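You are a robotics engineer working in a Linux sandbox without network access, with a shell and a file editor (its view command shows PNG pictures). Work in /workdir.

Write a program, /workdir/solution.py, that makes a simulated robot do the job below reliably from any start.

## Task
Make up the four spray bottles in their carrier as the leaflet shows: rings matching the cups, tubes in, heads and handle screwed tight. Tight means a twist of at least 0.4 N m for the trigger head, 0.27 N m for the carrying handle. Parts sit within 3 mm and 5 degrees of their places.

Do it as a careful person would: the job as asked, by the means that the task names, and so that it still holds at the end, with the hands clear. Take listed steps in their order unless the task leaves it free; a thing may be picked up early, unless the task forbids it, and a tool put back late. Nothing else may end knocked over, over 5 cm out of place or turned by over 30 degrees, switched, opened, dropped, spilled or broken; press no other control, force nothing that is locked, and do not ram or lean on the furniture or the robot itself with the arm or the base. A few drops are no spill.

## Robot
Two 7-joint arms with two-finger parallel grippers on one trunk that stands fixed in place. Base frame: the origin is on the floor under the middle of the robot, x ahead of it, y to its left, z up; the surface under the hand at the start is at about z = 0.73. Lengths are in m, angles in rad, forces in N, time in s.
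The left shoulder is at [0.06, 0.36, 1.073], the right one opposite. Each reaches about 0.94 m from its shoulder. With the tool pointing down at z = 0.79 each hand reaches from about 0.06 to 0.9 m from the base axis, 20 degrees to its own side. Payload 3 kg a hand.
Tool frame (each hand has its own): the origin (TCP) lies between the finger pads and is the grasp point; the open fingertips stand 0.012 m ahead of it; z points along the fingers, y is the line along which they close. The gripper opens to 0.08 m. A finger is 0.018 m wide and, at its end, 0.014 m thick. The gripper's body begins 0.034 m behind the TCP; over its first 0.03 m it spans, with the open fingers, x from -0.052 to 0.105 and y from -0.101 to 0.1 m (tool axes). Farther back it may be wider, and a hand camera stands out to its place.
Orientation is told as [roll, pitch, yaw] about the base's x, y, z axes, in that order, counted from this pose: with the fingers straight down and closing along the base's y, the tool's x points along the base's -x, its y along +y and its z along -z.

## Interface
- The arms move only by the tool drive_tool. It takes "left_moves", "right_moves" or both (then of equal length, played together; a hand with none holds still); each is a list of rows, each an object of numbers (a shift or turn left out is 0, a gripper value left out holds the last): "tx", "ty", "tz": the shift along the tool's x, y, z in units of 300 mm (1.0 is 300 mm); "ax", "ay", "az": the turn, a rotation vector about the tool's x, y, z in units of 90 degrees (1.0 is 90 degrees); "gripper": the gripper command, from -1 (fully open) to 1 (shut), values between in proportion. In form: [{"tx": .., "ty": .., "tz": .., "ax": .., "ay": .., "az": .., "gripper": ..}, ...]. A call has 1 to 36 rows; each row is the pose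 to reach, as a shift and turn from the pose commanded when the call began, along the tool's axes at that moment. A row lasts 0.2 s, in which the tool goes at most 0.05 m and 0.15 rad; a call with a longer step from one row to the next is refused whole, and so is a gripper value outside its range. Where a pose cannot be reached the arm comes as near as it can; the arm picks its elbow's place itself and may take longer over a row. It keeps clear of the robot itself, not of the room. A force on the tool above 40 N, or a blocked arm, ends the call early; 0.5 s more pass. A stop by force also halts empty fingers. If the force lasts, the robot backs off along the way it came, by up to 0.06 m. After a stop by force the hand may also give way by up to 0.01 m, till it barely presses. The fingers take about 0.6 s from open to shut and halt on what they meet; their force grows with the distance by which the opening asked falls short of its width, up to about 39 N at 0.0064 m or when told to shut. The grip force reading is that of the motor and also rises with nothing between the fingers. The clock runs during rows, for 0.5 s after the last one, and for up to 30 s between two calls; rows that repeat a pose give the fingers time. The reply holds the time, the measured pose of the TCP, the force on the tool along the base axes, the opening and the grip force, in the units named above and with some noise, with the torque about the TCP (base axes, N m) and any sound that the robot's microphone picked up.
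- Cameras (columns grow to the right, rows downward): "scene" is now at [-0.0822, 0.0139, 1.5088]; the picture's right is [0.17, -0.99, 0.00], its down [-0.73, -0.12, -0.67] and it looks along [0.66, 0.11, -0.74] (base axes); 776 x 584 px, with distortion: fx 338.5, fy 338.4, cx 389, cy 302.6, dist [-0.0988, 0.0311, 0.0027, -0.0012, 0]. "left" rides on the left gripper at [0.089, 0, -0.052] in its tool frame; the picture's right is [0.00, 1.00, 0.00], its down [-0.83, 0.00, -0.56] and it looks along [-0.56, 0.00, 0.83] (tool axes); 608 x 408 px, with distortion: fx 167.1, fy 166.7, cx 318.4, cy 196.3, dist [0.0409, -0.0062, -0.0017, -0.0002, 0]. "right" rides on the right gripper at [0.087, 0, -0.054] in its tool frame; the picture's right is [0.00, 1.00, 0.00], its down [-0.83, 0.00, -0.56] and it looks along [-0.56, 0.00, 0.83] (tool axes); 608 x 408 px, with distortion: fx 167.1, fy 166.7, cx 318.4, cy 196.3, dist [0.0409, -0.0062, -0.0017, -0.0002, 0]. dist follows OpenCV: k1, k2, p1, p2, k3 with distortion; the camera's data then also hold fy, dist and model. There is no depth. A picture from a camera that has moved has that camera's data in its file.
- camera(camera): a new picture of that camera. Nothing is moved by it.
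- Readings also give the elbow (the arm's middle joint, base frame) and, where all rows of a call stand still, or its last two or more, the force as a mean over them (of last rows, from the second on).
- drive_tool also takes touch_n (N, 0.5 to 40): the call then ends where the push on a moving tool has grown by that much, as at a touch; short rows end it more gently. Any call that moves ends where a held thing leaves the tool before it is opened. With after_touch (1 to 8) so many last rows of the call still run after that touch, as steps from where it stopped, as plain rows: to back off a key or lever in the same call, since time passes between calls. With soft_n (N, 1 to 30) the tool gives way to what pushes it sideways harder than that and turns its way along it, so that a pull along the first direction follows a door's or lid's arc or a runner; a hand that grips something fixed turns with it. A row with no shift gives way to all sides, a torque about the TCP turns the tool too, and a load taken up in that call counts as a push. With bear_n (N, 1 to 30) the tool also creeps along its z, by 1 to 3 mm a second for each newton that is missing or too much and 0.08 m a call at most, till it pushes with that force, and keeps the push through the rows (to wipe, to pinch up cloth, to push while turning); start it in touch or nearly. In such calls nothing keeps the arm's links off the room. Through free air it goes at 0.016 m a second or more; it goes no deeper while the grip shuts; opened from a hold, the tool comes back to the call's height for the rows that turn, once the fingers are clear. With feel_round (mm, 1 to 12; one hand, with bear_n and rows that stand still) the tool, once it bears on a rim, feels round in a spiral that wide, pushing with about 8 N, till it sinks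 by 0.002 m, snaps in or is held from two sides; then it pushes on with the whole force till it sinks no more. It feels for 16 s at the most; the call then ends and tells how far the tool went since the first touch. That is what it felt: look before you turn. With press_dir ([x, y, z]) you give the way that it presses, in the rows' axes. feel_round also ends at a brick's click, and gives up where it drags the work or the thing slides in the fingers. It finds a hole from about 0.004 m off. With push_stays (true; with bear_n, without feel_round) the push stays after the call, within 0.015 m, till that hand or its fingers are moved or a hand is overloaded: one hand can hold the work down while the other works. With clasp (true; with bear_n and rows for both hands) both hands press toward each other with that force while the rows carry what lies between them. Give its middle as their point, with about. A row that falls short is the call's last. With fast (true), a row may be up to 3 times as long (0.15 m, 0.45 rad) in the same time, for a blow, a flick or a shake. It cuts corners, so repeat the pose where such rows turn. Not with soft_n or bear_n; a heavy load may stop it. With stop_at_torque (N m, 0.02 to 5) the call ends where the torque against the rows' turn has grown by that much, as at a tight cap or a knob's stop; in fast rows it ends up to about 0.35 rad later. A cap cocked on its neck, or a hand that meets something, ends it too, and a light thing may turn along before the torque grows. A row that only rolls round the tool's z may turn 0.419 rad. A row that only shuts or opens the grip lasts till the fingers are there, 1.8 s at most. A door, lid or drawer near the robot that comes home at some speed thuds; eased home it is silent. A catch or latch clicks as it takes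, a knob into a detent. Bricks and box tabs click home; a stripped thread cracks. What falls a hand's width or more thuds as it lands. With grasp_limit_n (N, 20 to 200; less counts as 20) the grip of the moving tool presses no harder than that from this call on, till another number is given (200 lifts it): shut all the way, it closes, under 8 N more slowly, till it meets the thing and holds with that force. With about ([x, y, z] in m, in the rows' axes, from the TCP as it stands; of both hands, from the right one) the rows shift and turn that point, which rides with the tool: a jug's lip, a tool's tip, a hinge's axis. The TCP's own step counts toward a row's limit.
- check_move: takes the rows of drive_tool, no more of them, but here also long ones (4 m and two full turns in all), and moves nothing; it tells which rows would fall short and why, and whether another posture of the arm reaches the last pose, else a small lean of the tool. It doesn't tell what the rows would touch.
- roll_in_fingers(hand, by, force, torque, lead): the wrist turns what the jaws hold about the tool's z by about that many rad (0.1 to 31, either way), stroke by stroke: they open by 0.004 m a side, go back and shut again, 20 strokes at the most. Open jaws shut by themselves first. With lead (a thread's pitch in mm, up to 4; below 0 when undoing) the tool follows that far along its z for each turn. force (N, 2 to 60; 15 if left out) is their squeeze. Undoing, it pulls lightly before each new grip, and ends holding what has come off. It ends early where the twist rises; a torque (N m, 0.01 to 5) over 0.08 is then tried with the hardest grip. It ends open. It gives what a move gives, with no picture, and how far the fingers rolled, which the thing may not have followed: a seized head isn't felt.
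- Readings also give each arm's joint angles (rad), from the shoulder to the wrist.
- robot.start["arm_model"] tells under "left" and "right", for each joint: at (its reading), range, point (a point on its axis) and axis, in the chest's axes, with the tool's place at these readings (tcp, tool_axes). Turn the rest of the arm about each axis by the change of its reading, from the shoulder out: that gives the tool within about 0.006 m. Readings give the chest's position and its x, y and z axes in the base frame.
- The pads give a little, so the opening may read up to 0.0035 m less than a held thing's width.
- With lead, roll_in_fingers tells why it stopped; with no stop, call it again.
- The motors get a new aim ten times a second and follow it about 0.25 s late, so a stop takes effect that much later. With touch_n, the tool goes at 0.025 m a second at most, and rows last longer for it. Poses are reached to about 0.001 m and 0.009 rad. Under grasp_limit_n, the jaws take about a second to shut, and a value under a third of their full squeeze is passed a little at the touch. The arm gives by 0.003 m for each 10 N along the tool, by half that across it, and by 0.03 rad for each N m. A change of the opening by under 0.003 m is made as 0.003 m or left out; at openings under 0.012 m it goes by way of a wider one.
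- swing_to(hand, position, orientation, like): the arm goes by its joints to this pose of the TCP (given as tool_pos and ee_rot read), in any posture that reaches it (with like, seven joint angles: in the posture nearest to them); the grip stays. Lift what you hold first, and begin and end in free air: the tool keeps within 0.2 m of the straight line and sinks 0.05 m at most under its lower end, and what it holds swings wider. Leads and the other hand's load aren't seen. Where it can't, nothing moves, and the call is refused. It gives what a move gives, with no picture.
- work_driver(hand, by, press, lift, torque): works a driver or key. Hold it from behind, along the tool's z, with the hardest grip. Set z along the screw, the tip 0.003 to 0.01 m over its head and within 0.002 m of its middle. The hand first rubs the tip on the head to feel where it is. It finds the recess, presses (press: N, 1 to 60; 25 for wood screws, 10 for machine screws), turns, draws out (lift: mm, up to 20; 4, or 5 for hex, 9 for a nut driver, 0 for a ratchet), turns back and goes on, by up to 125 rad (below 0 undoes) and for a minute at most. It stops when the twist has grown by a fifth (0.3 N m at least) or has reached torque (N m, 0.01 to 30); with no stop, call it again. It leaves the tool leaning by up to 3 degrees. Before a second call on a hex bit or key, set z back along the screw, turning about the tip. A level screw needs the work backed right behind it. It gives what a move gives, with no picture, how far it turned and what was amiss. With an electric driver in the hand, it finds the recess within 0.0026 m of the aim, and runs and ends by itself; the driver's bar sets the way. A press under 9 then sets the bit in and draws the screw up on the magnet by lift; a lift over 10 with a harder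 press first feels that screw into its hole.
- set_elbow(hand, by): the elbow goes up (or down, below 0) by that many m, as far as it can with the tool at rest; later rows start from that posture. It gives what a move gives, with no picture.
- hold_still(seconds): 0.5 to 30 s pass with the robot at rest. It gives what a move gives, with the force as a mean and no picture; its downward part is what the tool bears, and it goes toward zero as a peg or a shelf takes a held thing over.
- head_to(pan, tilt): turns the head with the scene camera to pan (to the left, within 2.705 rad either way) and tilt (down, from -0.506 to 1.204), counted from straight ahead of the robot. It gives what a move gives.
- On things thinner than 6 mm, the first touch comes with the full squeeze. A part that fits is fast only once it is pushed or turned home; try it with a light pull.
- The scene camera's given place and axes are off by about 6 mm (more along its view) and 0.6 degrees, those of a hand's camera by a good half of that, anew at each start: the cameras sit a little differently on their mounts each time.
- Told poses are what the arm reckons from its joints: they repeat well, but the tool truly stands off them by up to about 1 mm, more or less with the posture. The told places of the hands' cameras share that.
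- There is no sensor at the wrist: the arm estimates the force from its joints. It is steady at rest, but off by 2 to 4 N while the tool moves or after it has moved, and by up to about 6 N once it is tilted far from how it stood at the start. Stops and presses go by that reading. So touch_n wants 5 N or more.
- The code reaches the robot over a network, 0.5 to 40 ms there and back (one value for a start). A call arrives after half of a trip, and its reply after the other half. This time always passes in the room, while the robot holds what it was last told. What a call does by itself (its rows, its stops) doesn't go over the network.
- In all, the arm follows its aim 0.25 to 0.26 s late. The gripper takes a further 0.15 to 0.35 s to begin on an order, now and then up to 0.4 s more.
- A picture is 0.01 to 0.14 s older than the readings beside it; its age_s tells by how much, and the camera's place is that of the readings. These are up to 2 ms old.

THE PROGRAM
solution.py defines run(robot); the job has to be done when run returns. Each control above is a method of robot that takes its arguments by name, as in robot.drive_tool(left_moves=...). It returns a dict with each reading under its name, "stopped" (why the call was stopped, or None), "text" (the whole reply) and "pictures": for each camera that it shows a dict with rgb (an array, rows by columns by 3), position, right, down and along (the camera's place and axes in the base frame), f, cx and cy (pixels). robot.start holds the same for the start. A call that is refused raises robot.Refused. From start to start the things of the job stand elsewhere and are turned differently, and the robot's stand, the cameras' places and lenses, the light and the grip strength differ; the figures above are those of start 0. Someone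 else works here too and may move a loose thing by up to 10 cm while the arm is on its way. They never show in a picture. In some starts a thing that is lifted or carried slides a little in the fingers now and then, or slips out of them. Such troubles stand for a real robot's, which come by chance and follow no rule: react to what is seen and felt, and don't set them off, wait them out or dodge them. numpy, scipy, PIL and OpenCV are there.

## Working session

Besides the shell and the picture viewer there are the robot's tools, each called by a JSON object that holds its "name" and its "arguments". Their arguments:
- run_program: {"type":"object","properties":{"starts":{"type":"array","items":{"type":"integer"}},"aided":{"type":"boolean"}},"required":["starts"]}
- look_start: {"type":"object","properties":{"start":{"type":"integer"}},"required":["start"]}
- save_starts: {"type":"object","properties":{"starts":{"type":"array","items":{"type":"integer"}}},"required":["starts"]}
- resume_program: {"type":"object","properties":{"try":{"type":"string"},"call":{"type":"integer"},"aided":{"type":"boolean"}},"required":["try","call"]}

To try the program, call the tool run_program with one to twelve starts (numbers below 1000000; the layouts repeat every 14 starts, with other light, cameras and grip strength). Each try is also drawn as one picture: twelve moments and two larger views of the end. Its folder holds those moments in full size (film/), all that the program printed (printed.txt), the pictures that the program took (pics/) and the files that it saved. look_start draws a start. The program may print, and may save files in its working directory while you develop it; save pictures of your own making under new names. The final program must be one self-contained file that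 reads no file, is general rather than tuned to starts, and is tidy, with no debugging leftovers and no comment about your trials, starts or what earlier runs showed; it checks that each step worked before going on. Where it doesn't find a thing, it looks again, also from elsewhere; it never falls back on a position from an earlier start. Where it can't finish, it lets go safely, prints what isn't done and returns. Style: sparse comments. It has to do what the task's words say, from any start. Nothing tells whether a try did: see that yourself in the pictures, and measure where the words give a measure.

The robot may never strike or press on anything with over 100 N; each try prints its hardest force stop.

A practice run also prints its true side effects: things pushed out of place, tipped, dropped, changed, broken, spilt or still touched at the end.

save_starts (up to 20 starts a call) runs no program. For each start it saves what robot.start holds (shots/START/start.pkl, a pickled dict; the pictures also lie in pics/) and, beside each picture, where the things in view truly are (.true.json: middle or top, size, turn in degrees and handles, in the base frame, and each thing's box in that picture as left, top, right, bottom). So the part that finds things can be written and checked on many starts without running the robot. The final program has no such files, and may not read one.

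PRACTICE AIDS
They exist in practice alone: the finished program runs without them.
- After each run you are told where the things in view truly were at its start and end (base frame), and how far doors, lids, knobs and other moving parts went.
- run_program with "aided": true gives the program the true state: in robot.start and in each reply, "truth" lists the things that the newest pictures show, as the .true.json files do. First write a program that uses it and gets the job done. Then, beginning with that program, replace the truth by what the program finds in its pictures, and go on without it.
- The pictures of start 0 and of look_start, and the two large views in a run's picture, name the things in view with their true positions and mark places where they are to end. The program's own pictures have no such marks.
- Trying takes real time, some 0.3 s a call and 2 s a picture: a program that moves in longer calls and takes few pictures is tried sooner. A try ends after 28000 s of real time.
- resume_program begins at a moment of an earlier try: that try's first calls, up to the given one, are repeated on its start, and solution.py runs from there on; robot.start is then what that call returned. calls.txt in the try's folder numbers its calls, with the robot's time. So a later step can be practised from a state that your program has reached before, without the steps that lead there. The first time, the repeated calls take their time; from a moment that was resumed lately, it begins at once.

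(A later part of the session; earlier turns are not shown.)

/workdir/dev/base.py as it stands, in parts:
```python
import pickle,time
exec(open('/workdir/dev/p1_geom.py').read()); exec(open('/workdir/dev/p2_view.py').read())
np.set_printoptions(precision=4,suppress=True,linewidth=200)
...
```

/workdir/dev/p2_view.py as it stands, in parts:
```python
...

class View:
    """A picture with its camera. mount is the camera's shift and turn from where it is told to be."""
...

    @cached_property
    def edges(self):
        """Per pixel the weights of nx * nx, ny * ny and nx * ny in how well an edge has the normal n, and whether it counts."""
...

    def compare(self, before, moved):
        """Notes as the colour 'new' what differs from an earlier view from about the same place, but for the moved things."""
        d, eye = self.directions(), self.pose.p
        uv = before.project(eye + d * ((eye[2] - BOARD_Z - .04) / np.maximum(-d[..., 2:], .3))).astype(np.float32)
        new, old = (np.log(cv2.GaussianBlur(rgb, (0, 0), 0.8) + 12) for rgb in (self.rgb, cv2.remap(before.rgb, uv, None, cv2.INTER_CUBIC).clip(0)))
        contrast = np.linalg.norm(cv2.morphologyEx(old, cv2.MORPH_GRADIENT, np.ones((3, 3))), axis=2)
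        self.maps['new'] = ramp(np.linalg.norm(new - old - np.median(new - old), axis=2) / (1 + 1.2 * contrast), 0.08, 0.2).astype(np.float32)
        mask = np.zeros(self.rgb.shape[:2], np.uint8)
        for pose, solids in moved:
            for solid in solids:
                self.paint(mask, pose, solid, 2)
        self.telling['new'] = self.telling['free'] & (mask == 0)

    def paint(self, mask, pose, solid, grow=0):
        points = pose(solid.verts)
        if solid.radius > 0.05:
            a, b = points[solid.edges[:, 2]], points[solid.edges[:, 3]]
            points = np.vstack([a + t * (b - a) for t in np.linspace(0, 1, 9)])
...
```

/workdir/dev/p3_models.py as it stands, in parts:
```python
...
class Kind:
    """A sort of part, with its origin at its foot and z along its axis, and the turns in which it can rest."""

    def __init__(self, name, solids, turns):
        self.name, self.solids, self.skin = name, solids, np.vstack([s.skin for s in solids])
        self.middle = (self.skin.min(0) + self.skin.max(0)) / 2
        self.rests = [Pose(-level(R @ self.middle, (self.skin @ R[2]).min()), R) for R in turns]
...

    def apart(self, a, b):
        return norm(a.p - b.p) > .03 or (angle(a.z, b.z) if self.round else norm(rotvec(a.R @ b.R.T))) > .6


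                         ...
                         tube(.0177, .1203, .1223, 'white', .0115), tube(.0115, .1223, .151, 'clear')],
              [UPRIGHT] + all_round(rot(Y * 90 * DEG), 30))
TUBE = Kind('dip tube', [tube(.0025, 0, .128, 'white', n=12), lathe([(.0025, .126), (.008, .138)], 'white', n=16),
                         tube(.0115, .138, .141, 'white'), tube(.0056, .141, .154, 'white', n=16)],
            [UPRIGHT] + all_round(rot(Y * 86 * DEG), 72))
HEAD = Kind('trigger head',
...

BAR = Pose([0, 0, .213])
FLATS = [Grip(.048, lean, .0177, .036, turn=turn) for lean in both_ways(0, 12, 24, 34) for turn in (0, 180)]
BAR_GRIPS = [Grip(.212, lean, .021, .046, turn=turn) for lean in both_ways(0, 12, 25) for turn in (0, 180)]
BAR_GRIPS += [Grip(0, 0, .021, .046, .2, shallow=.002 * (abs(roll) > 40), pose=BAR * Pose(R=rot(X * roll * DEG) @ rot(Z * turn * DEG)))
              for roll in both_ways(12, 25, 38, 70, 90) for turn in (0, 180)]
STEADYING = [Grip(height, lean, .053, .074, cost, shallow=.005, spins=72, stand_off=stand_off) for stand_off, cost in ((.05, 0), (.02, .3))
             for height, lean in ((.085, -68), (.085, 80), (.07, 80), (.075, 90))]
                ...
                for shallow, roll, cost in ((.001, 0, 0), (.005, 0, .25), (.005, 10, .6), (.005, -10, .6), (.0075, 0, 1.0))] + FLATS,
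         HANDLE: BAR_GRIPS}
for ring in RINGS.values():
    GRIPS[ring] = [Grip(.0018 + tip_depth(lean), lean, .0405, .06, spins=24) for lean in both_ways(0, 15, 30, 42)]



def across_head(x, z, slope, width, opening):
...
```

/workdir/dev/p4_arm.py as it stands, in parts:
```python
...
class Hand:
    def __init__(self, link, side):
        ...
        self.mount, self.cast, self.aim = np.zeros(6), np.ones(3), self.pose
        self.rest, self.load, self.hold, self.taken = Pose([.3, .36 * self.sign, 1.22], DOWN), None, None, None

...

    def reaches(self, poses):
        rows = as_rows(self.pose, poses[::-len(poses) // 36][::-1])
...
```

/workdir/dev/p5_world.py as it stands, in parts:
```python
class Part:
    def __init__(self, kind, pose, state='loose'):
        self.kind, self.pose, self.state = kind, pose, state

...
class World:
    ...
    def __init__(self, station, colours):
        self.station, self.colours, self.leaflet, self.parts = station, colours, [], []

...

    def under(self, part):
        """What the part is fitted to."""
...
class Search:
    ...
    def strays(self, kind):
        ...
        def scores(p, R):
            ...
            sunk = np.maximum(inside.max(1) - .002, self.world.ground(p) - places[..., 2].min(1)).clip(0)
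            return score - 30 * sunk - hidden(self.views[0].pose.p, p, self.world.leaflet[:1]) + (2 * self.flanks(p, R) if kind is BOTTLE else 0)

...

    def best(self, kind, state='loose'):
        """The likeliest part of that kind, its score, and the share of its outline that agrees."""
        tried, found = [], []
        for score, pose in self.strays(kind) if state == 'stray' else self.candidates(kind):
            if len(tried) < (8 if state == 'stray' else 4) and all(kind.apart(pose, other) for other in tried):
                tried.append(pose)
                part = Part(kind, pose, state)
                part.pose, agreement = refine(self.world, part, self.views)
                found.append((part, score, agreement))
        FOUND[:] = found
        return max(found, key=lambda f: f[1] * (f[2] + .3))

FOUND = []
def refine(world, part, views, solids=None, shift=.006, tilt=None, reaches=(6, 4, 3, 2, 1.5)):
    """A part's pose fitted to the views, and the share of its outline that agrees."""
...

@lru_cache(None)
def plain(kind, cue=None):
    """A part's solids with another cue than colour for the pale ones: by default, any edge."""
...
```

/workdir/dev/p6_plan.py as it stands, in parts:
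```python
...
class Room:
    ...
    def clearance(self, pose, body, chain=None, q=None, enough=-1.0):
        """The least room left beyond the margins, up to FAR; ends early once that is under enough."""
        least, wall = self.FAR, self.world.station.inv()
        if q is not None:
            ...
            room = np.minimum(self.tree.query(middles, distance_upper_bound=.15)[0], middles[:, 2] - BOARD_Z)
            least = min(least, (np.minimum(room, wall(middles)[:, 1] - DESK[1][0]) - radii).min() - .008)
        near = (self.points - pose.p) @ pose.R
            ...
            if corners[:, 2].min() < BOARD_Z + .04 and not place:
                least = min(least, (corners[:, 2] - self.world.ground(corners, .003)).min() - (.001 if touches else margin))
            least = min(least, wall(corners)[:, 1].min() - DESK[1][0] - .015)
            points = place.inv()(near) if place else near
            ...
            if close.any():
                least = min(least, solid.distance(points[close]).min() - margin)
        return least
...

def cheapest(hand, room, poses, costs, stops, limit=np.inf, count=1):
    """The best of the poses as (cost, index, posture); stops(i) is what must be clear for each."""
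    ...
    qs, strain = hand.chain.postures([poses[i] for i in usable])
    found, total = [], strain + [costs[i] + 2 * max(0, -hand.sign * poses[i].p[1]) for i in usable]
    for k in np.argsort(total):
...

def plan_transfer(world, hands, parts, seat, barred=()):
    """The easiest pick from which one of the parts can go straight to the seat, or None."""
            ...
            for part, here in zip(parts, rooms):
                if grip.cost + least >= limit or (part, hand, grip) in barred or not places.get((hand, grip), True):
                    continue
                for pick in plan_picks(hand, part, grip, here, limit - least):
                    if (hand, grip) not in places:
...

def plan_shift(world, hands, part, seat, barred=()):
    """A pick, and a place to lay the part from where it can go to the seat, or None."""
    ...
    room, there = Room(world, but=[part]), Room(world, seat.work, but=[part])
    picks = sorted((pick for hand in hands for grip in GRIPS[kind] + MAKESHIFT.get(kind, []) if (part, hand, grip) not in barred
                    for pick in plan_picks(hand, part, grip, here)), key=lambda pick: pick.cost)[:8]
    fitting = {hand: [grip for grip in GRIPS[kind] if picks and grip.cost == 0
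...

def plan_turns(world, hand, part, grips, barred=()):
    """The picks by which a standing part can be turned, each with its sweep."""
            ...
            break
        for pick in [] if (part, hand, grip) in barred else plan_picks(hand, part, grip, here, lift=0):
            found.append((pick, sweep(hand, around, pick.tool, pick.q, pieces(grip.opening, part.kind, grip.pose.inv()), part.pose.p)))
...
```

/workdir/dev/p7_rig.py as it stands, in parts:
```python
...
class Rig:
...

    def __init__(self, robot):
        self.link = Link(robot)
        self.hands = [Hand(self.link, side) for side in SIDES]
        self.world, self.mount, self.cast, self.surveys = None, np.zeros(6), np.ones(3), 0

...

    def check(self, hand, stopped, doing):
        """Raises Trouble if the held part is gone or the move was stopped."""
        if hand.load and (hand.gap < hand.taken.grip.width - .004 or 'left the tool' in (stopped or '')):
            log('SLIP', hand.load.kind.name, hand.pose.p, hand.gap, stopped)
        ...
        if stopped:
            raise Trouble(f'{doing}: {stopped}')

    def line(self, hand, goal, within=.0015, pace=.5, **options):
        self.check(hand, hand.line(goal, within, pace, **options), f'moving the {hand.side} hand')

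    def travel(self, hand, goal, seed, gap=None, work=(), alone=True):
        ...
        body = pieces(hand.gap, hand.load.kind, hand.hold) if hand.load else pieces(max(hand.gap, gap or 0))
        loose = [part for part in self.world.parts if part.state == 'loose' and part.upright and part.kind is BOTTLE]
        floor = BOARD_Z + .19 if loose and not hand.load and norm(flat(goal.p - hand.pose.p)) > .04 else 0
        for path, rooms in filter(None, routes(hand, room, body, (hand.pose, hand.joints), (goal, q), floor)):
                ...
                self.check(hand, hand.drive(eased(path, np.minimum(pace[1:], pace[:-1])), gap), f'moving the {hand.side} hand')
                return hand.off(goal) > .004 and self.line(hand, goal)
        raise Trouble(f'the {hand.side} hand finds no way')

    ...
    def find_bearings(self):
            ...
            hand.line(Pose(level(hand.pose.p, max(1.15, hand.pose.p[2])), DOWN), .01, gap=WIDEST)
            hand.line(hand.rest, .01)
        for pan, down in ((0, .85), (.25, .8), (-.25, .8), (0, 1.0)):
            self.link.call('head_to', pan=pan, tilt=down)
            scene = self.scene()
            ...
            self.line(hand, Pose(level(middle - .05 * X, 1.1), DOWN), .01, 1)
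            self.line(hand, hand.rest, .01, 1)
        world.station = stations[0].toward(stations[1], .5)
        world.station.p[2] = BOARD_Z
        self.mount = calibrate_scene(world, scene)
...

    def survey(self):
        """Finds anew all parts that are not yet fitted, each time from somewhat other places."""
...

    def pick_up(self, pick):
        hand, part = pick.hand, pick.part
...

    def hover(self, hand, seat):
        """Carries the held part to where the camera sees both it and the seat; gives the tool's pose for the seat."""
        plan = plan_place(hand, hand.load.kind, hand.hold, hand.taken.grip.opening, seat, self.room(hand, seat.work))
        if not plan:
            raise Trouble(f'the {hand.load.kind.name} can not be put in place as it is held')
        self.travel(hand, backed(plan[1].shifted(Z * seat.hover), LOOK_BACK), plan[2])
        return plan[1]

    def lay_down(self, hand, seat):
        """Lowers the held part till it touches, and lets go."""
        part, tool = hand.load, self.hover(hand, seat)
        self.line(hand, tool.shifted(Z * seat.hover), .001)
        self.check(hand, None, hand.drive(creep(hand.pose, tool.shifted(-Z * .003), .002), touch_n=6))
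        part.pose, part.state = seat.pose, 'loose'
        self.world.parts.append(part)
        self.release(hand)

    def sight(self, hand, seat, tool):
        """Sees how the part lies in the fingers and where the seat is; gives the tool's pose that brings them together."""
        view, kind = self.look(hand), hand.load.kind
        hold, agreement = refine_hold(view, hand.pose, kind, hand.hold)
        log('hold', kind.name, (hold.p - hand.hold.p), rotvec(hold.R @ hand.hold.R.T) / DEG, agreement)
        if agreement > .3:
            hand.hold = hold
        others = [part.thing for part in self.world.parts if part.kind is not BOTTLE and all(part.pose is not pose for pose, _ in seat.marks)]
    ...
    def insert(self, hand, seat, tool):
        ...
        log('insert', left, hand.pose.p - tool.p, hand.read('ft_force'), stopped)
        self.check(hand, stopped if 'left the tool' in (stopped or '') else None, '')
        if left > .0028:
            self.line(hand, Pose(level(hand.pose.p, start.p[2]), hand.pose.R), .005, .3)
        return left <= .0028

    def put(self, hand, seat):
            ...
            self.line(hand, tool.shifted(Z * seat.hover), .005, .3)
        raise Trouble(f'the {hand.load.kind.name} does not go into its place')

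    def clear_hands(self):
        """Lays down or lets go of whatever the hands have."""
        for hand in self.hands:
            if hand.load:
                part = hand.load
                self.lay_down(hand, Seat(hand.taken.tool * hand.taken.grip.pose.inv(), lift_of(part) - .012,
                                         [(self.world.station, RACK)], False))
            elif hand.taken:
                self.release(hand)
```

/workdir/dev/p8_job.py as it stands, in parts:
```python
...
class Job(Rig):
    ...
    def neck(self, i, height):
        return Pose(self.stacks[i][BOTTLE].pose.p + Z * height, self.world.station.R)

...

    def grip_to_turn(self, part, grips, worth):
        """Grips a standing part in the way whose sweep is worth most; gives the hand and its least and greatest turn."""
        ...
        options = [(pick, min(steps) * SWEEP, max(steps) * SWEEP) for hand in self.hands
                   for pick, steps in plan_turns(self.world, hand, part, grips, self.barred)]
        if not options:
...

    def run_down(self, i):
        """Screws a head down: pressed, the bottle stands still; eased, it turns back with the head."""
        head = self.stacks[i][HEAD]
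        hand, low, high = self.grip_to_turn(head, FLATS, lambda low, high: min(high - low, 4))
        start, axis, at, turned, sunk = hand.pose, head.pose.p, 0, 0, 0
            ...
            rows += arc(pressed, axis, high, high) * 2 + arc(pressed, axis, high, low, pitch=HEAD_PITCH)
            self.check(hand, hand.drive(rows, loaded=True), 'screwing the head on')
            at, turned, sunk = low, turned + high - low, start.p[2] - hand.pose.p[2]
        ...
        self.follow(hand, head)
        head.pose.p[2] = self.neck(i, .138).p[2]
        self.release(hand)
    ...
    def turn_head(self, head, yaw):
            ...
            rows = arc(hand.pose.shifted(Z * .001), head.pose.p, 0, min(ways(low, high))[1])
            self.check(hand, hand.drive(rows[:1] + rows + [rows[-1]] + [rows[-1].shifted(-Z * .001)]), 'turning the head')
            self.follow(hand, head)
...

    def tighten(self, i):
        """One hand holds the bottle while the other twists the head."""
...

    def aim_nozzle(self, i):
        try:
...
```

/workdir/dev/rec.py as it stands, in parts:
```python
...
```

```bash
cd /workdir/dev; python - <<'E'
s=open('p2_view.py').read()
a=s.index("    @cached_property\n    def edges"); b=s.index("    def paint(self")
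s=s[:a]+'''    def compare(self, before, moved):
        """Notes as the colour 'new' what differs from an earlier view from about the same place, but for the moved things.

        Also notes the new edges: for a normal n, the weights of nx * nx, ny * ny and nx * ny, and which pixels count."""
        d, eye = self.directions(), self.pose.p
        uv = before.project(eye + d * ((eye[2] - BOARD_Z - .04) / np.maximum(-d[..., 2:], .3))).astype(np.float32)
        new, old = (np.log(cv2.GaussianBlur(rgb, (0, 0), 0.7) + 12) for rgb in (self.rgb, cv2.remap(before.rgb, uv, None, cv2.INTER_CUBIC).clip(0)))
        (xx, yy, xy), busy, free = gradients(new), sum(gradients(old)[:2]), self.telling['free']
        self.edges = np.float32(np.dstack([*([xx - yy, yy - xx, 4 * xy] / (xx + yy + 2 * busy + .0005)), free]) * free[..., None])
        self.maps['new'] = np.float32(ramp(np.linalg.norm(new - old - np.median(new - old), axis=2) / (1 + 3 * np.sqrt(busy)), 0.08, 0.2))
        mask = np.zeros(self.rgb.shape[:2], np.uint8)
        for pose, solids in moved:
            for solid in solids:
                self.paint(mask, pose, solid, 2)
        self.telling['new'] = free & (mask == 0)

'''+s[b:]
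s=s.replace('''class View:''','''def gradients(image):
    gx, gy = (cv2.Sobel(image, -1, *d, scale=1 / 8) for d in ((1, 0), (0, 1)))
    return [cv2.GaussianBlur((a * b).sum(2), (0, 0), 0.7) for a, b in ((gx, gx), (gy, gy), (gx, gy))]


class View:''') if 'class View:' in s else s
open('p2_view.py','w').write(s)
s=open('p5_world.py').read()
s=s.replace("(2 * self.flanks(p, R) if","(4 * self.flanks(p, R) if")
a=s.index("    def best(self"); b=s.index("FOUND = []")
s=s[:a]+'''    def best(self, kind, state='loose'):
        """The likeliest part of that kind, its score, and the share of its outline that agrees."""
        poses, count, spacing = (self.strays(kind), 30, .012) if state == 'stray' else (self.candidates(kind), 4, .03)
        tried, found = [], []
        for score, pose in poses:
            if len(tried) < count and all(kind.distance(pose, other) > spacing for other in tried):
                tried.append(pose)
                part = Part(kind, pose, state)
                part.pose, agreement = refine(self.world, part, self.views)
                found.append((part, score, agreement))
        FOUND[:] = sorted(found,key=lambda f: -f[1] * (f[2] + .3))
        return max(found, key=lambda f: f[2] + .3 * f[1] if state == 'stray' else f[1] * (f[2] + .3))

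'''+s[b:]
open('p5_world.py','w').write(s)
s=open('p3_models.py').read()
s=s.replace('''    def apart(self, a, b):
        return norm(a.p - b.p) > .03 or (angle(a.z, b.z) if self.round else norm(rotvec(a.R @ b.R.T))) > .6
''','''    def distance(self, a, b):
        return max(norm(a(self.middle) - b(self.middle)), .05 * (angle(a.z, b.z) if self.round else norm(rotvec(a.R @ b.R.T))))
''')
open('p3_models.py','w').write(s)
E
grep -n "def gradients" p*.py; python y14.py 020_start1 41 bottle; python y14.py 020_start1 64 bottle;  python y14.py 021_start11 69 bottle "dip tube"
```

```text
p2_view.py:15:def gradients(image):
[('bottle', 3)]
bottle [0.7909 0.1531 0.7994] [0.802 0.439 0.405] 66.10946379670136 1.4395532179474235 0.7558139534883721 8.079456806182861
     [0.7909 0.1531 0.7994] [0.802 0.439 0.405] 1.44 0.76
     [0.8023 0.1591 0.8053] [0.805  0.4333 0.4053] 1.29 0.68
     [0.8038 0.1512 0.7976] [0.4284 0.5197 0.7392] 1.35 0.63
     [0.7964 0.1502 0.7969] [0.5352 0.5021 0.6793] 1.39 0.6
     [0.81   0.1844 0.82  ] [ 0.0398 -0.2332 -0.9716] 1.4 0.54
[('bottle', 3)]
bottle [0.7909 0.1529 0.7998] [0.7993 0.4385 0.4109] 65.73725597210337 1.395832476709621 0.7522123893805309 7.708349227905273
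     [0.7909 0.1529 0.7998] [0.7993 0.4385 0.4109] 1.4 0.75
     [0.8002 0.1581 0.8046] [0.7982 0.4394 0.4121] 1.3 0.71
     [0.7906 0.1534 0.8007] [0.6973 0.5037 0.51  ] 1.35 0.64
     [0.807  0.1504 0.7953] [0.3917 0.5211 0.7583] 1.43 0.57
     [0.7986 0.1489 0.7942] [0.6431 0.483  0.5942] 1.41 0.58
[('dip tube', 3)]
bottle [ 0.4559 -0.0233  0.8237] [-0.0946 -0.0501  0.9943] 6.145253030947403 2.637760458717125 0.5701149425287356 8.964869022369385
     [ 0.4559 -0.0233  0.8237] [-0.0946 -0.0501  0.9943] 2.64 0.57
     [ 0.4484 -0.0267  0.8562] [-0.1468 -0.0471  0.988 ] 2.41 0.6
     [ 0.4558 -0.0245  0.8178] [-0.0636 -0.02    0.9978] 2.44 0.54
     [ 0.4522 -0.0249  0.8435] [-0.1376 -0.0224  0.9902] 2.47 0.5
     [ 0.4456 -0.0285  0.8704] [-0.1734 -0.0923  0.9805] 2.26 0.55
  truth [0.456, -0.025, 0.825] 4
dip tube [ 0.514  -0.0848  0.7482] [-0.4206 -0.9072 -0.0033] 90.18984447708804 0.948910925842972 0.5051813471502591 14.960668802261353
     [ 0.514  -0.0848  0.7482] [-0.4206 -0.9072 -0.0033] 0.95 0.51
     [ 0.5199 -0.0659  0.7571] [-0.0613 -0.9801 -0.1887] 0.95 0.5
     [ 0.492  -0.0661  0.7648] [-0.4932  0.8381  0.2329] 0.95 0.49
     [ 0.5135 -0.0318  0.7773] [-0.3535 -0.8001  0.4846] 0.95 0.5
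     [ 0.4707 -0.0512  0.7516] [-0.3253  0.944  -0.0556] 0.95 0.49
```

```bash
cd /workdir; python - <<'E'
import glob,re,collections,numpy as np
D=collections.defaultdict(list)
for f in glob.glob('runs/021*/log.txt'):
    first=True
    for l in open(f):
        if '=== step' in l: first=False
        m=re.search(r'\] (found|confirm|home|marks) ?(bottle|dip tube|trigger head|handle|\w+ ring)?',l)
        if m and (first or m[1] in('confirm','marks')):
            k=(m[1],(m[2] or '').split()[-1:] and m[2].split()[-1] or ''); v=l.split()
            D[k].append(float(v[-1]))
            if m[1]=='found': D[('score',k[1])].append(float(v[-2]))
for k,v in sorted(D.items()): print(k,len(v),np.percentile(v,[0,5,25,50,90]).round(2))
E
grep -h "confirm\|trying" runs/021_start{4,8,7}/log.txt | awk '{print}' | sed 's/  */ /g' | cut -c1-150 | awk '$NF<0.5 || /trying/' | head -20
```

```text
('confirm', 'bottle') 20 [0.52 0.54 0.69 0.75 0.84]
('confirm', 'head') 14 [0.53 0.53 0.62 0.79 0.81]
('confirm', 'ring') 17 [0.54 0.76 0.85 0.92 0.98]
('confirm', 'tube') 17 [0.43 0.45 0.47 0.54 0.71]
('found', 'bottle') 20 [0.51 0.53 0.61 0.65 0.7 ]
('found', 'head') 20 [0.49 0.59 0.72 0.78 0.82]
('found', 'ring') 20 [0.56 0.67 0.8  0.86 0.93]
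('home', 'handle') 5 [0.63 0.64 0.67 0.7  0.72]
('home', 'tube') 20 [0.38 0.41 0.49 0.58 0.73]
('marks', '') 104 [0.   0.02 0.68 0.77 0.9 ]
('score', 'bottle') 20 [0.65 0.68 0.69 0.71 0.77]
('score', 'head') 20 [0.52 0.58 0.61 0.64 0.7 ]
('score', 'ring') 20 [0.5  0.58 0.78 0.85 0.92]
[382 p45 t641] !! trying again: the dip tube does not go into its place
[432 p54 t718] !! trying again: no hand can take the dip tube
[457 p61 t742] !! trying again: no hand can take the dip tube
[480 p68 t767] !! trying again: no hand can take the dip tube
[503 p75 t792] !! trying again: no hand can take the dip tube
[526 p82 t817] !! trying again: no hand can take the dip tube
[549 p89 t842] !! trying again: no hand can take the dip tube
[88 p18 t123] !! trying again: the right hand finds no way
[111 p25 t143] !! trying again: the right hand finds no way
[134 p32 t168] !! trying again: the right hand finds no way
[157 p39 t193] !! trying again: the right hand finds no way
[180 p46 t218] !! trying again: the right hand finds no way
[203 p53 t244] !! trying again: the right hand finds no way
```

```bash
cd /workdir/dev; python - <<'E'
import re
def sub(f,*pairs):
    s=open(f).read()
    for a,b in pairs:
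        assert a in s,(f,a)
        s=s.replace(a,b)
    open(f,'w').write(s)
sub('p3_models.py',
 ('''    """A sort of part, with its origin at its foot and z along its axis, and the turns in which it can rest."""

    def __init__(self, name, solids, turns):
        self.name, self.solids, self.skin = name, solids, np.vstack([s.skin for s in solids])
''','''    """A sort of part, with its origin at its foot and z along its axis; the turns in which it can rest, and what shows when it is fitted."""

    def __init__(self, name, solids, turns, top=slice(None)):
        self.name, self.solids, self.top, self.skin = name, solids, solids[top], np.vstack([s.skin for s in solids])
'''),
 ("[UPRIGHT] + all_round(rot(Y * 90 * DEG), 30))","[UPRIGHT] + all_round(rot(Y * 90 * DEG), 30), slice(1, 2))"),
 ("[UPRIGHT] + all_round(rot(Y * 86 * DEG), 72))","[UPRIGHT] + all_round(rot(Y * 86 * DEG), 72), slice(2, 4))"),
 ('''BAR = Pose([0, 0, .213])
''',''),
 ('''BAR_GRIPS += [Grip(0, 0, .021, .046, .2, shallow=.002 * (abs(roll) > 40), pose=BAR * Pose(R=rot(X * roll * DEG) @ rot(Z * turn * DEG)))
              for roll in both_ways(12, 25, 38, 70, 90) for turn in (0, 180)]
''','''BAR_GRIPS += [Grip(0, 0, .021, .046, .2, pose=Pose(Z * .213, rot(X * roll * DEG) @ rot(Z * turn * DEG))) for roll in both_ways(12, 25) for turn in (0, 180)]
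STEM_GRIPS = [Grip(height, lean, .0155, .036, .5, turn, .003) for height, leans in ((.168, (45, 57)), (.18, (70, 90)))
              for lean in both_ways(*leans) for turn in (90, -90)]
'''),
 ("HANDLE: BAR_GRIPS}","HANDLE: BAR_GRIPS + STEM_GRIPS}"),
 ('''for lean in both_ways(0, 15, 30, 42)]


''','''for lean in both_ways(0, 15, 30, 42)]
    GRIPS[ring] += [Grip(.008, lean, .0405, .06, 1.0, spins=24) for lean in both_ways(65, 90)]

'''))
sub('p4_arm.py',
 ("self.rest, self.load, self.hold, self.taken = Pose([.3, .36 * self.sign, 1.22], DOWN), None, None, None",
  "self.rest, self.shunned = Pose([.3, .36 * self.sign, 1.22], DOWN), []\n        self.taken = self.load = self.hold = None"),
 ('''    def reaches(self''','''    def straighten(self):
        """Brings the elbow back up to where the plans have it."""
        if abs(self.joints[2]) > .2:
            before = self.joints
            self.link.call('set_elbow', hand=self.side, by=.1)
            log('elbow', before, self.joints)

    def reaches(self'''))
sub('p5_world.py',
 ("self.kind, self.pose, self.state = kind, pose, state","self.kind, self.pose, self.state, self.done = kind, pose, state, set()"),
 ("self.station, self.colours, self.leaflet, self.parts = station, colours, [], []","self.station, self.colours, self.leaflet, self.parts, self.care = station, colours, [], [], 1.0"),
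 ('''    def under(self, part):''','''    def fitted(self, kind, place):
        return next((part for part in self.parts if part.kind is kind and part.state == 'fitted' and norm(flat(part.pose.p - place)) < .012), None)

    def under(self, part):'''))
sub('p6_plan.py',
 ("least, wall = self.FAR, self.world.station.inv()","least, wall, care = self.FAR, self.world.station.inv(), self.world.care"),
 ("- radii).min() - .008)","- radii).min() - .008 * care)"),
 ("(.001 if touches else margin))","(.001 if touches else margin) * care)"),
 ("DESK[1][0] - .015)","DESK[1][0] - .015 * care)"),
 ("solid.distance(points[close]).min() - margin)","solid.distance(points[close]).min() - margin * care)"),
 ("    found, total = [], strain + [costs[i] + 2 * max(0, -hand.sign * poses[i].p[1]) for i in usable]","    found, total = [], strain + [costs[i] + reluctance(hand, poses[i]) for i in usable]"),
 ('''def cheapest(''','''def reluctance(hand, pose):
    """The cost of reaching across to the other side, and of going where the hand has failed before."""
    across = -hand.sign * pose.p[1]
    failures = sum(norm(pose.p - other.p) < .1 and abs(pose.R - other.R).max() < .2 for other in hand.shunned)
    return 2 * max(0, across) + 6 * max(0, across - .1) + 1.2 * failures


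def cheapest('''),
 ("def plan_transfer(world, hands, parts, seat, barred=()):","def plan_transfer(world, hands, parts, seat):"),
 ("or (part, hand, grip) in barred or","or"),
 ("def plan_shift(world, hands, part, seat, barred=()):","def plan_shift(world, hands, part, seat):"),
 (" if (part, hand, grip) not in barred\n","\n"),
 ("def plan_turns(world, hand, part, grips, barred=()):","def plan_turns(world, hand, part, grips):"),
 ("for pick in [] if (part, hand, grip) in barred else plan_picks","for pick in plan_picks"))

s=open('p7_rig.py').read()
def between(a,b,new):
    global s
    i=s.index(a); j=s.index(b) if b else len(s); s=s[:i]+new+s[j:]
s=s.replace("self.world, self.mount, self.cast, self.surveys = None, np.zeros(6), np.ones(3), 0","self.world, self.mount, self.cast, self.first, self.wary = None, np.zeros(6), np.ones(3), None, True")
s=s.replace("""        loose = [part for part in self.world.parts if part.state == 'loose' and part.upright and part.kind is BOTTLE]
        floor = BOARD_Z + .19 if loose and not hand.load and norm""","""        floor = BOARD_Z + .19 if not hand.load and norm""")
s=s.replace("""                return hand.off(goal) > .004 and self.line(hand, goal)
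        raise""","""                hand.straighten()
                return hand.off(goal) > .004 and self.line(hand, goal)
        hand.shunned.append(goal)
        raise""")
s=s.replace("""            hand.line(hand.rest, .01)
""","""            hand.line(hand.rest, .01)
            hand.straighten()
""").replace("""            self.line(hand, hand.rest, .01, 1)
""","""            self.line(hand, hand.rest, .01, 1)
            hand.straighten()
""")
between("    def survey(self)","    def pick_up(self",'''    def look_round(self, height, yaw):
        views = []
        for hand in self.hands:
            views += [self.look_at(hand, self.world.station([x, y, 0]), height, yaw=yaw) for x, y in OUTLOOKS[hand.side]]
            self.park(hand)
        return [self.world.prepare(self.scene())] + [view for view in views if view]

    def stands_at(self, kind, pose, state, views):
        """The part of that kind that is seen standing there, or None."""
        turns = all_round(UPRIGHT, 1 if kind.round else 4 if kind is HANDLE else 12, np.pi if kind is HANDLE else 2 * np.pi)
        found, agreement = max((refine(self.world, Part(kind, pose * Pose(R=R)), views, kind.top if state == 'fitted' else None, .003)
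                                for R in turns), key=lambda found: found[1])
        log('stands', kind.name, state, found.p - pose.p, agreement)
        if agreement > (.25 if kind is TUBE else .35) and norm(found.p - pose.p) < .007:
            return Part(kind, found, state)

    def compared(self, views):
        """Those views that have their like in the first survey, told what is new since."""
        earlier, then = self.first
        moved = [part.thing for some, others in ((then, self.world.parts), (self.world.parts, then)) for part in some
                 if not any(part.kind is other.kind and part.kind.distance(part.pose, other.pose) < .004 for other in others)]
        pairs = [(view, before) for view in views for before in earlier if norm(view.pose(.1 * Z) - before.pose(.1 * Z)) < .01]
        for view, before in pairs:
            view.compare(before, moved)
        return [view for view, _ in pairs]

    def find_loose(self, views, state):
        world, search = self.world, None
        for kind, count in SET:
            while world.count(kind) < count:
                search = search or Search(world, views)
                part, score, agreement = search.best(kind, state)
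                log('found', kind.name, state, part.middle, part.pose.z, score, agreement)
                if score < .42 or agreement < (.42 if state == 'loose' else .5):
                    break
                world.parts.append(part)
                search.cover(*part.thing)

    def survey(self, seats=()):
        """Finds anew all parts that are not fitted; seats lists (kind, pose) where one may have come to sit."""
        world, views = self.world, []
        for height, yaw in ((.36, 0), (.34, 35), (.34, -35)):
            views += self.look_round(height, yaw)
            world.parts = [part for part in world.parts if part.state == 'fitted']
            places = [(kind, pose, 'fitted') for kind, pose in seats] + [(kind, world.station * Pose(place), 'home') for kind, place in HOMES]
            for kind, pose, state in places:
                if world.count(kind) < dict(SET)[kind] and not world.fitted(kind, pose.p):
                    world.parts += filter(None, [self.stands_at(kind, pose, state, views)])
            self.find_loose(views, 'loose')
            if self.first:
                self.find_loose(self.compared(views), 'stray')
            if all(world.count(kind) == count for kind, count in SET):
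                break
        self.first = self.first or (views[:7], [copy(part) for part in world.parts])

    def confirm(self, hand, part):
        """Looks at a part from where the hand is and corrects its pose; at a first try, also sees that its neighbours are still there."""
        world, view = self.world, self.look(hand)
        solids = part.kind.top if part.state == 'fitted' else None
        pose, agreement = refine(world, part, [view], solids, .004, .03, (10, 7, 5, 3, 2, 1.5))
        log('confirm', part.kind.name, pose(part.kind.middle), pose(part.kind.middle) - part.middle, rotvec(pose.R @ part.pose.R.T) / DEG, agreement)
        if agreement < .3 or part.state == 'fitted' and norm(pose.p - part.pose.p) > .007:
            world.parts.remove(part)
            raise Trouble(f'the {part.kind.name} is not where it should be')
        part.pose = pose
        for other in world.parts if self.wary else ():
            if other.state == 'loose' and other is not part and is_gone(world, other, view):
                raise Trouble(f'a {other.kind.name} has been moved')

    def close_on(self, pick, look=True, alone=True):
        """Brings the fingers round a part and shuts them."""
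        hand, part, grip = pick.hand, pick.part, pick.grip

        def give_up(why):
            hand.shunned.append(pick.tool)
            raise Trouble(why)

        self.travel(hand, backed(pick.tool, grip.stand_off), pick.q, grip.opening, alone=alone)
        if look:
            before = pick.tool
            self.confirm(hand, part)
            if norm(pick.tool.p - before.p) > .005:
                self.line(hand, backed(pick.tool, grip.stand_off))
                self.confirm(hand, part)
            least = room_along(hand, Room(self.world, [part.thing]), approach(pick.tool, grip, 0), pick.q)
            log('room', least, hand.joints, pick.q)
            if least < -.002 * self.world.care:
                give_up(f'the {part.kind.name} lies otherwise than it seemed')
        if abs(hand.gap - grip.opening) > .003:
            hand.grip(grip.opening)
        self.line(hand, backed(pick.tool, min(.03, grip.stand_off)), .001)
        hand.taken = pick
        stopped = hand.line(pick.tool, .001, .12, touch_n=8)
        log('at grip', part.kind.name, hand.pose.p - pick.tool.p, stopped)
        if stopped and hand.off(pick.tool) > .003:
            give_up(f'the fingers met something on their way to the {part.kind.name}')
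        gap = hand.grip(0)
        log('gap', gap, grip.width)
        if abs(gap - grip.width) > .003:
            give_up(f'the fingers did not close on the {part.kind.name} as expected')

''')
between("    def hover(self","    def sight(self",'''    def hover(self, hand, seat):
        """Carries the held part to where the camera sees both it and the seat; gives the tool's pose for the seat."""
        for self.world.care in (self.world.care, .4):
            plan = plan_place(hand, hand.load.kind, hand.hold, hand.taken.grip.opening, seat, self.room(hand, seat.work))
            if plan:
                self.travel(hand, backed(plan[1].shifted(Z * seat.hover), LOOK_BACK), plan[2])
                return plan[1]
        hand.shunned.append(hand.taken.tool)
        raise Trouble(f'the {hand.load.kind.name} can not be put in place as it is held')

    def lower(self, hand, depth):
        """Lowers the held part till it touches, and lets go."""
        hand.drive(creep(hand.pose, hand.pose.shifted(-Z * depth), .003), touch_n=6)
        hand.load.pose, hand.load.state = hand.pose * hand.hold, 'loose'
        self.world.parts.append(hand.load)
        self.release(hand)

    def lay_down(self, hand, seat):
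        part, tool = hand.load, self.hover(hand, seat)
        self.line(hand, tool.shifted(Z * seat.hover), .001)
        self.lower(hand, seat.hover + .004)
        part.pose = seat.pose

''')
s=s.replace('''        self.check(hand, stopped if 'left the tool' in (stopped or '') else None, '')
        if left > .0028:
            self.line(hand, Pose(level(hand.pose.p, start.p[2]), hand.pose.R), .005, .3)
        return left <= .0028
''','''        self.check(hand)
        if left > .0045:
            self.line(hand, Pose(level(hand.pose.p, start.p[2]), hand.pose.R), .005, .3)
        return left <= .0045
''')
s=s.replace("def check(self, hand, stopped, doing):","def check(self, hand, stopped=None):").replace("""raise Trouble(f'{doing}: {stopped}')""","""raise Trouble(f'the {hand.side} hand was stopped: {stopped}')""")
s=s.replace(", f'moving the {hand.side} hand')",")")
s=s.replace("""(hand.gap < hand.taken.grip.width - .004 or 'left the tool' in (stopped or ''))""","""(hand.gap < hand.taken.grip.width - .004 or 'left the tool' in hand.link.reading['text'])""")
s=s.replace("""        raise Trouble(f'the {hand.load.kind.name} does not go into its place')""","""        hand.shunned += [hand.taken.tool, tool]
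        raise Trouble(f'the {hand.load.kind.name} does not go into its place')""")
between("    def clear_hands(self",None,'''    def clear_hands(self):
        """Lays down or lets go of whatever the hands have, a held part where it came from if it can."""
        for hand in self.hands:
            if hand.load:
                try:
                    self.lay_down(hand, Seat(hand.load.pose, lift_of(hand.load) - .012, [(self.world.station, RACK)], False))
                except Trouble:
                    if hand.load:
                        self.lower(hand, hand.pose.p[2] - BOARD_Z)
            if hand.taken:
                self.release(hand)
''')
open('p7_rig.py','w').write(s)

s=open('p5_world.py').read()
s=s.replace('''@lru_cache(None)
def plain(''','''def is_gone(world, part, view):
    """Whether the view shows a part's place well, but not the part."""
    points = contour(view, *part.thing, world.things([part]))[0]
    return len(points) > 50 and norm(part.middle - view.pose.p) < .35 and refine(world, part, [view], None, .002, .02, (4, 2))[1] < .15


@lru_cache(None)
def plain(''')
open('p5_world.py','w').write(s)

s=open('p8_job.py').read()
between("    def __init__(self, robot)","    def grip_to_turn(",'''    def layers(self, i):
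        return BOTTLE, RINGS[self.world.colours[i]], TUBE, HEAD

    def part(self, kind, i):
        """The part of that kind that is fitted at cup i, or None."""
        return self.world.fitted(kind, self.world.station(0 * X if kind is HANDLE else CUP_PLACES[i]))

    def seat(self, kind, i):
        world = self.world
        if kind is BOTTLE:
            pose, entry, marks = world.cups()[i][0], CUP_HEIGHT, world.cups()
        elif kind is HANDLE:
            pose, entry, marks = world.station * Pose(Z * .035), .012, world.cups()
        else:
            bottle, ring, tube_ = (self.part(below, i) for below in self.layers(i)[:3])
            height, entry = {TUBE: (.012, .139), HEAD: (.144, .023)}.get(kind, (.1205, .031))
            pose = Pose(bottle.pose.p + Z * height, world.station.R)
            marks = [(bottle.pose, plain(BOTTLE)[1:])] if not ring else [ring.thing] + [(tube_.pose, plain(TUBE)[2:])] * 1 if tube_ else [ring.thing]
        return Seat(pose, entry, world.under(Part(kind, pose)), marks=marks)

    def open_seats(self):
        """Where a part could sit next, as (kind, pose)."""
        kinds = [next((kind for kind in self.layers(i) if not self.part(kind, i)), HANDLE) for i in range(4)]
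        return [(kind, self.seat(kind, i).pose) for i, kind in enumerate(kinds)]

    def due(self):
        """The steps that remain, in the leaflet's order, each as its name, its method, the kind of part and the cup."""
        steps, after = [], {HEAD: (self.run_down, self.tighten, self.aim_nozzle), HANDLE: (self.screw_handle,)}
        order = [(BOTTLE, i) for i in (1, 0, 3, 2)] + [(self.layers(i)[n], i) for n in (1, 2, 3) for i in range(4)] + [(HANDLE, 0)]
        for kind, i in order:
            part, where = self.part(kind, i), '' if kind is HANDLE else f' at the {self.world.colours[i]} cup'
            methods = [self.fit] * (not part) + [step for step in after.get(kind, ()) if not part or step not in part.done]
            steps += [(f'{step.__name__.replace("_", " ")}: {kind.name}{where}', step, kind, i) for step in methods]
        return steps

    def work(self):
        """Takes the steps in turn; after any trouble it frees the hands and looks over the desk anew."""
        failures, unsure = {}, False
        while self.due():
            name, step, kind, i = self.due()[0]
            self.wary, self.world.care = name not in failures, 1.0
            try:
                if unsure:
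                    self.clear_hands()
                    self.survey(self.open_seats())
                    unsure = False
                    continue
                self.take(step, kind, i)
                for hand in self.hands:
                    hand.shunned.clear()
            except (Trouble, self.link.robot.Refused) as trouble:
                print(f'{name}: {trouble}')
                failures[name], unsure = failures.get(name, 0) + 1, True
                if failures[name] > 7:
                    return

    def take(self, step, kind, i):
        if step == self.fit:
            return self.fit(kind, i)
        part = self.part(kind, i)
        step(part)
        part.done.add(step)

    def choose_pick(self, parts, seat):
        """A pick that takes one of the parts to the seat, a stray one first; if need be, one is laid elsewhere before."""
        world = self.world
        for group in filter(None, [[part] for part in parts if part.state == 'stray'] + [parts]):
            for world.care in (1.0, .4):
                pick = plan_transfer(world, self.hands, group, seat)
                shift = not pick and next(filter(None, (plan_shift(world, self.hands, part, seat) for part in group)), None)
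                if shift:
                    log('shift', shift[0].part.kind.name, shift[1].pose.p)
                    self.pick_up(shift[0])
                    self.lay_down(shift[0].hand, shift[1])
                    pick = plan_transfer(world, self.hands, group, seat)
                if pick:
                    return pick
        raise Trouble('no hand can take one')

    def fit(self, kind, i):
        parts, seat = [part for part in self.world.parts if part.kind is kind and part.state != 'fitted'], self.seat(kind, i)
        if not parts:
            raise Trouble('none is to be seen')
        pick = self.choose_pick(parts, seat)
        log('pick', kind.name, pick.hand.side, pick.part.middle, pick.grip.lean, pick.grip.width, pick.cost, self.world.care)
        self.pick_up(pick)
        part = self.put(pick.hand, seat)
        self.release(pick.hand)
        self.confirm(pick.hand, part)

''')
s=s.replace("plan_turns(self.world, hand, part, grips, self.barred)","plan_turns(self.world, hand, part, grips)")
s=s.replace("    def run_down(self, i):","    def run_down(self, head):").replace("""        head = self.stacks[i][HEAD]
""","")
s=s.replace(", 'screwing the head on')",")").replace(", 'turning the head')",")")
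s=s.replace("self.neck(i, .138).p[2]","self.world.fitted(BOTTLE, head.pose.p).pose.p[2] + .138")
s=s.replace("def tighten(self, i):","def tighten(self, head):").replace("self.stacks[i][BOTTLE]","self.world.fitted(BOTTLE, head.pose.p)")
between("    def aim_nozzle(",None,'''    def aim_nozzle(self, head):
        """Points the nozzle sideways away from the carrier, as far as the hands can."""
        station = self.world.station
        try:
            self.turn_head(head, bearing(station.R[:, 1] * station.inv()(head.pose.p)[1]))
        except Trouble as trouble:
            print('the nozzle stays as it is:', trouble)
            self.clear_hands()

    def screw_handle(self, handle):
        turned = 0
        while turned < 6 * 2 * np.pi:
            hand, low, high = self.grip_to_turn(handle, BAR_GRIPS, lambda low, high: -low)
            start, zero = hand.pose, self.link.twists()[hand.side]
            pressed = start.shifted(-Z * .003)
            stopped = hand.drive([pressed] * 2 + arc(pressed, handle.pose.p, 0, low, .06, HANDLE_PITCH), stop_at_torque=.45)
            twist = self.link.twists()[hand.side] - zero
            turned -= low
            log('handle', turned / DEG, hand.pose.p, rotvec(hand.pose.R @ start.R.T) / DEG, hand.read('ft_force'), twist, stopped)
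            self.follow(hand, handle)
            self.release(hand, .035)
            if twist > .38:
                return
        raise Trouble('the handle does not come tight')


def run(robot):
    job, left = Job(robot), ['everything']
    try:
        job.find_bearings()
        job.survey()
        job.work()
        left = [step[0] for step in job.due()]
    except (Trouble, robot.Refused) as trouble:
        print('stopping:', trouble)
    try:
        job.clear_hands()
        for hand in job.hands:
            job.park(hand)
    except (Trouble, robot.Refused) as trouble:
        print('the hands are not clear:', trouble)
    print('not done: ' + '; '.join(left) if left else 'done')
''')
s=s.replace("""            marks = [(bottle.pose, plain(BOTTLE)[1:])] if not ring else [ring.thing] + [(tube_.pose, plain(TUBE)[2:])] * 1 if tube_ else [ring.thing]
""","""            marks = [ring.thing if ring else (bottle.pose, plain(BOTTLE)[1:])] + ([(tube_.pose, plain(TUBE)[2:])] if tube_ else [])
""")
s=s.replace("step not in part.done","step.__name__ not in part.done").replace("part.done.add(step)","part.done.add(step.__name__)")
open('p8_job.py','w').write(s)

s=open('rec.py').read()
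between("def state(job)","_init = Job",'''def state(job):
    w = job.world
    if not w: return None
    P = lambda p: (p.p.copy(), p.R.copy())
    return dict(call=CALLS[0], station=P(w.station), colours=w.colours, leaflet=[P(p) for p, _ in w.leaflet], parts=[(p.kind.name, P(p.pose), p.state) for p in w.parts],
                done=[set(p.done) for p in w.parts], scene=(job.mount, job.cast),
                hands=[(h.mount, h.cast, h.load and h.load.kind.name, h.hold and P(h.hold)) for h in job.hands])
def restore(job, s, shots):
    w = job.world = World(Pose(*s['station']), s['colours'])
    w.leaflet = [(Pose(*p), m) for p, m in zip(s['leaflet'], (LEAFLET, LEAFLET_FOOT))]
    w.parts = [Part(KINDS[k], Pose(*p), st) for k, p, st in s['parts']]
    for p, d in zip(w.parts, s['done']): p.done = d
    job.mount, job.cast = s['scene']
    for h, v in zip(job.hands, s['hands']): h.mount, h.cast = v[:2]
    if len(shots) > 14:
        mk = lambda p: View(p, job.mount, cast=job.cast) if p['cam'] == 'scene' else View(p, s['hands'][p['cam'] == 'right'][0], cast=s['hands'][p['cam'] == 'right'][1])
        job.first = [mk(p) for p in shots[7:14]], [Part(KINDS[k], Pose(*p), st) for k, p, st in shots[14]['state']['parts']]
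        for p in shots[:15]: pickle.dump(p, open('shots.pkl', 'ab'))
        NPIC[0] = 15
''')
between("_persist = Job","def PRESS",'''_take = Job.take; STEP = [0]
class Enough(BaseException): pass
def _p(self, step, kind, i):
    TAG[0] = f'{step.__name__} {kind.name} {i}'
    log('=== step', STEP[0], TAG[0], 'cpu %.0f wall %.0f' % (time.process_time(), time.time() - T0))
    pickle.dump((STEP[0], state(self), self.link.robot.start['arm_model']), open('states.pkl', 'ab')); STEP[0] += 1
    if STEP[0] > LAST: raise Enough
    return _take(self, step, kind, i)
Job.take = _p
_run = run; RESUME = None; LAST = 999
def run(robot):
    import warnings; warnings.simplefilter('ignore')
    if RESUME:
        import glob
        d = glob.glob(f'/workdir/runs/{RESUME[0]}*')[0]; f = open(d + '/states.pkl', 'rb'); g = open(d + '/shots.pkl', 'rb')
        while True:
            n, s, model = pickle.load(f)
            if n == RESUME[1]: break
        shots = [pickle.load(g) for _ in range(15)]
        robot.start.setdefault('arm_model', model)
        STEP[0] = n; CALLS[0] = s['call']
        Job.find_bearings = lambda self: restore(self, s, shots)
        _survey = Job.survey
        def first(self): Job.survey = _survey
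        Job.survey = first
    try: _run(Counting(robot))
    except Enough: pass
    log('end', 'cpu %.0f wall %.0f' % (time.process_time(), time.time() - T0))
''')
s=s.replace("def PRESS(job, hand, part): pass","").replace("_print(*[str(x)[:110] for x in a])","_print(*[str(x)[:130] for x in a])")
open('rec.py','w').write(s)
E
cat > y17.py <<'E'
from dv import *
out=[]
for run in ('021_start4','021_start10','021_start9','021_start8'):
    sh=load(run)
    for i,p in enumerate(sh):
        s=p['state']
        if i<14 or p['cam']=='scene' or s['hands'][p['cam']=='right'][2] or p['gap']>.075: continue
        w=world_of(s); v=view_of(p,w)
        for part in w.parts:
            if part.state!='loose': continue
            n=len(contour(v,*part.thing,w.things([part]))[0])
            if n>50 and norm(part.middle-v.pose.p)<.35:
                a=refine(w,part,[v],None,.002,.02,(4,2))[1]
                q=Part(part.kind,part.pose.shifted(vec(.04,.045,0))); w.parts.remove(part); n2=len(contour(v,*q.thing,w.things())[0]); b=refine(w,q,[v],None,.002,.02,(4,2))[1] if n2>50 else np.nan; w.parts.insert(0,part)
                out.append((a,b))
                if a<.3: print(run,i,part.kind.name,n,round(a,2))
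out=np.array(out); print(len(out),np.percentile(out[:,0],[0,5,50]),np.nanpercentile(out[:,1],[50,80,95]))
E
python y17.py
```

```text
85 [0.433  0.5323 0.8012] [0.     0.     0.0414]
```

```bash
cd /workdir/dev; sed -i 's/(4, 2))\[1\] < .15/(4, 2))[1] < .22/' p5_world.py; cat > x2.py <<'E'
_due = Job.due
Job.due = lambda self: [s for s in _due(self) if s[2] is HANDLE]
def screw_handle(self, handle):
    turned = 0
    while turned < 6 * 2 * np.pi:
        hand, low, high = self.grip_to_turn(handle, BAR_GRIPS, lambda low, high: -low)
        start, zero = hand.pose, self.link.twists()[hand.side]
        pressed = start.shifted(-Z * .003)
        stopped = hand.drive([pressed] * 2 + arc(pressed, handle.pose.p, 0, low, .06, HANDLE_PITCH), stop_at_torque=.35)
        twist = self.link.twists()[hand.side] - zero
        turned -= low
        log('handle', turned / DEG, start.p, hand.pose.p, rotvec(hand.pose.R @ start.R.T) / DEG, hand.read('ft_force'), zero, twist, stopped)
        if stopped:
            s = hand.pose
            for k in range(1, 12):
                hand.drive([s.turned(-Z * 3 * DEG * k, handle.pose.p)], loaded=True)
                twist = self.link.twists()[hand.side] - zero
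                log('more', k * 3, rotvec(hand.pose.R @ s.R.T)[2] / DEG, twist, hand.gap, hand.read('ft_force'), self.link.reading.get('sound'))
                if twist > 1.1: break
            hand.grip(hand.taken.grip.opening)
            log('open', self.link.twists()[hand.side] - zero)
        self.follow(hand, handle)
        self.release(hand, .035)
        if twist > .5:
            self.confirm(hand, handle)
            return
Job.screw_handle = screw_handle
E
./mk.sh x2.py
```

```text
(no output)
```

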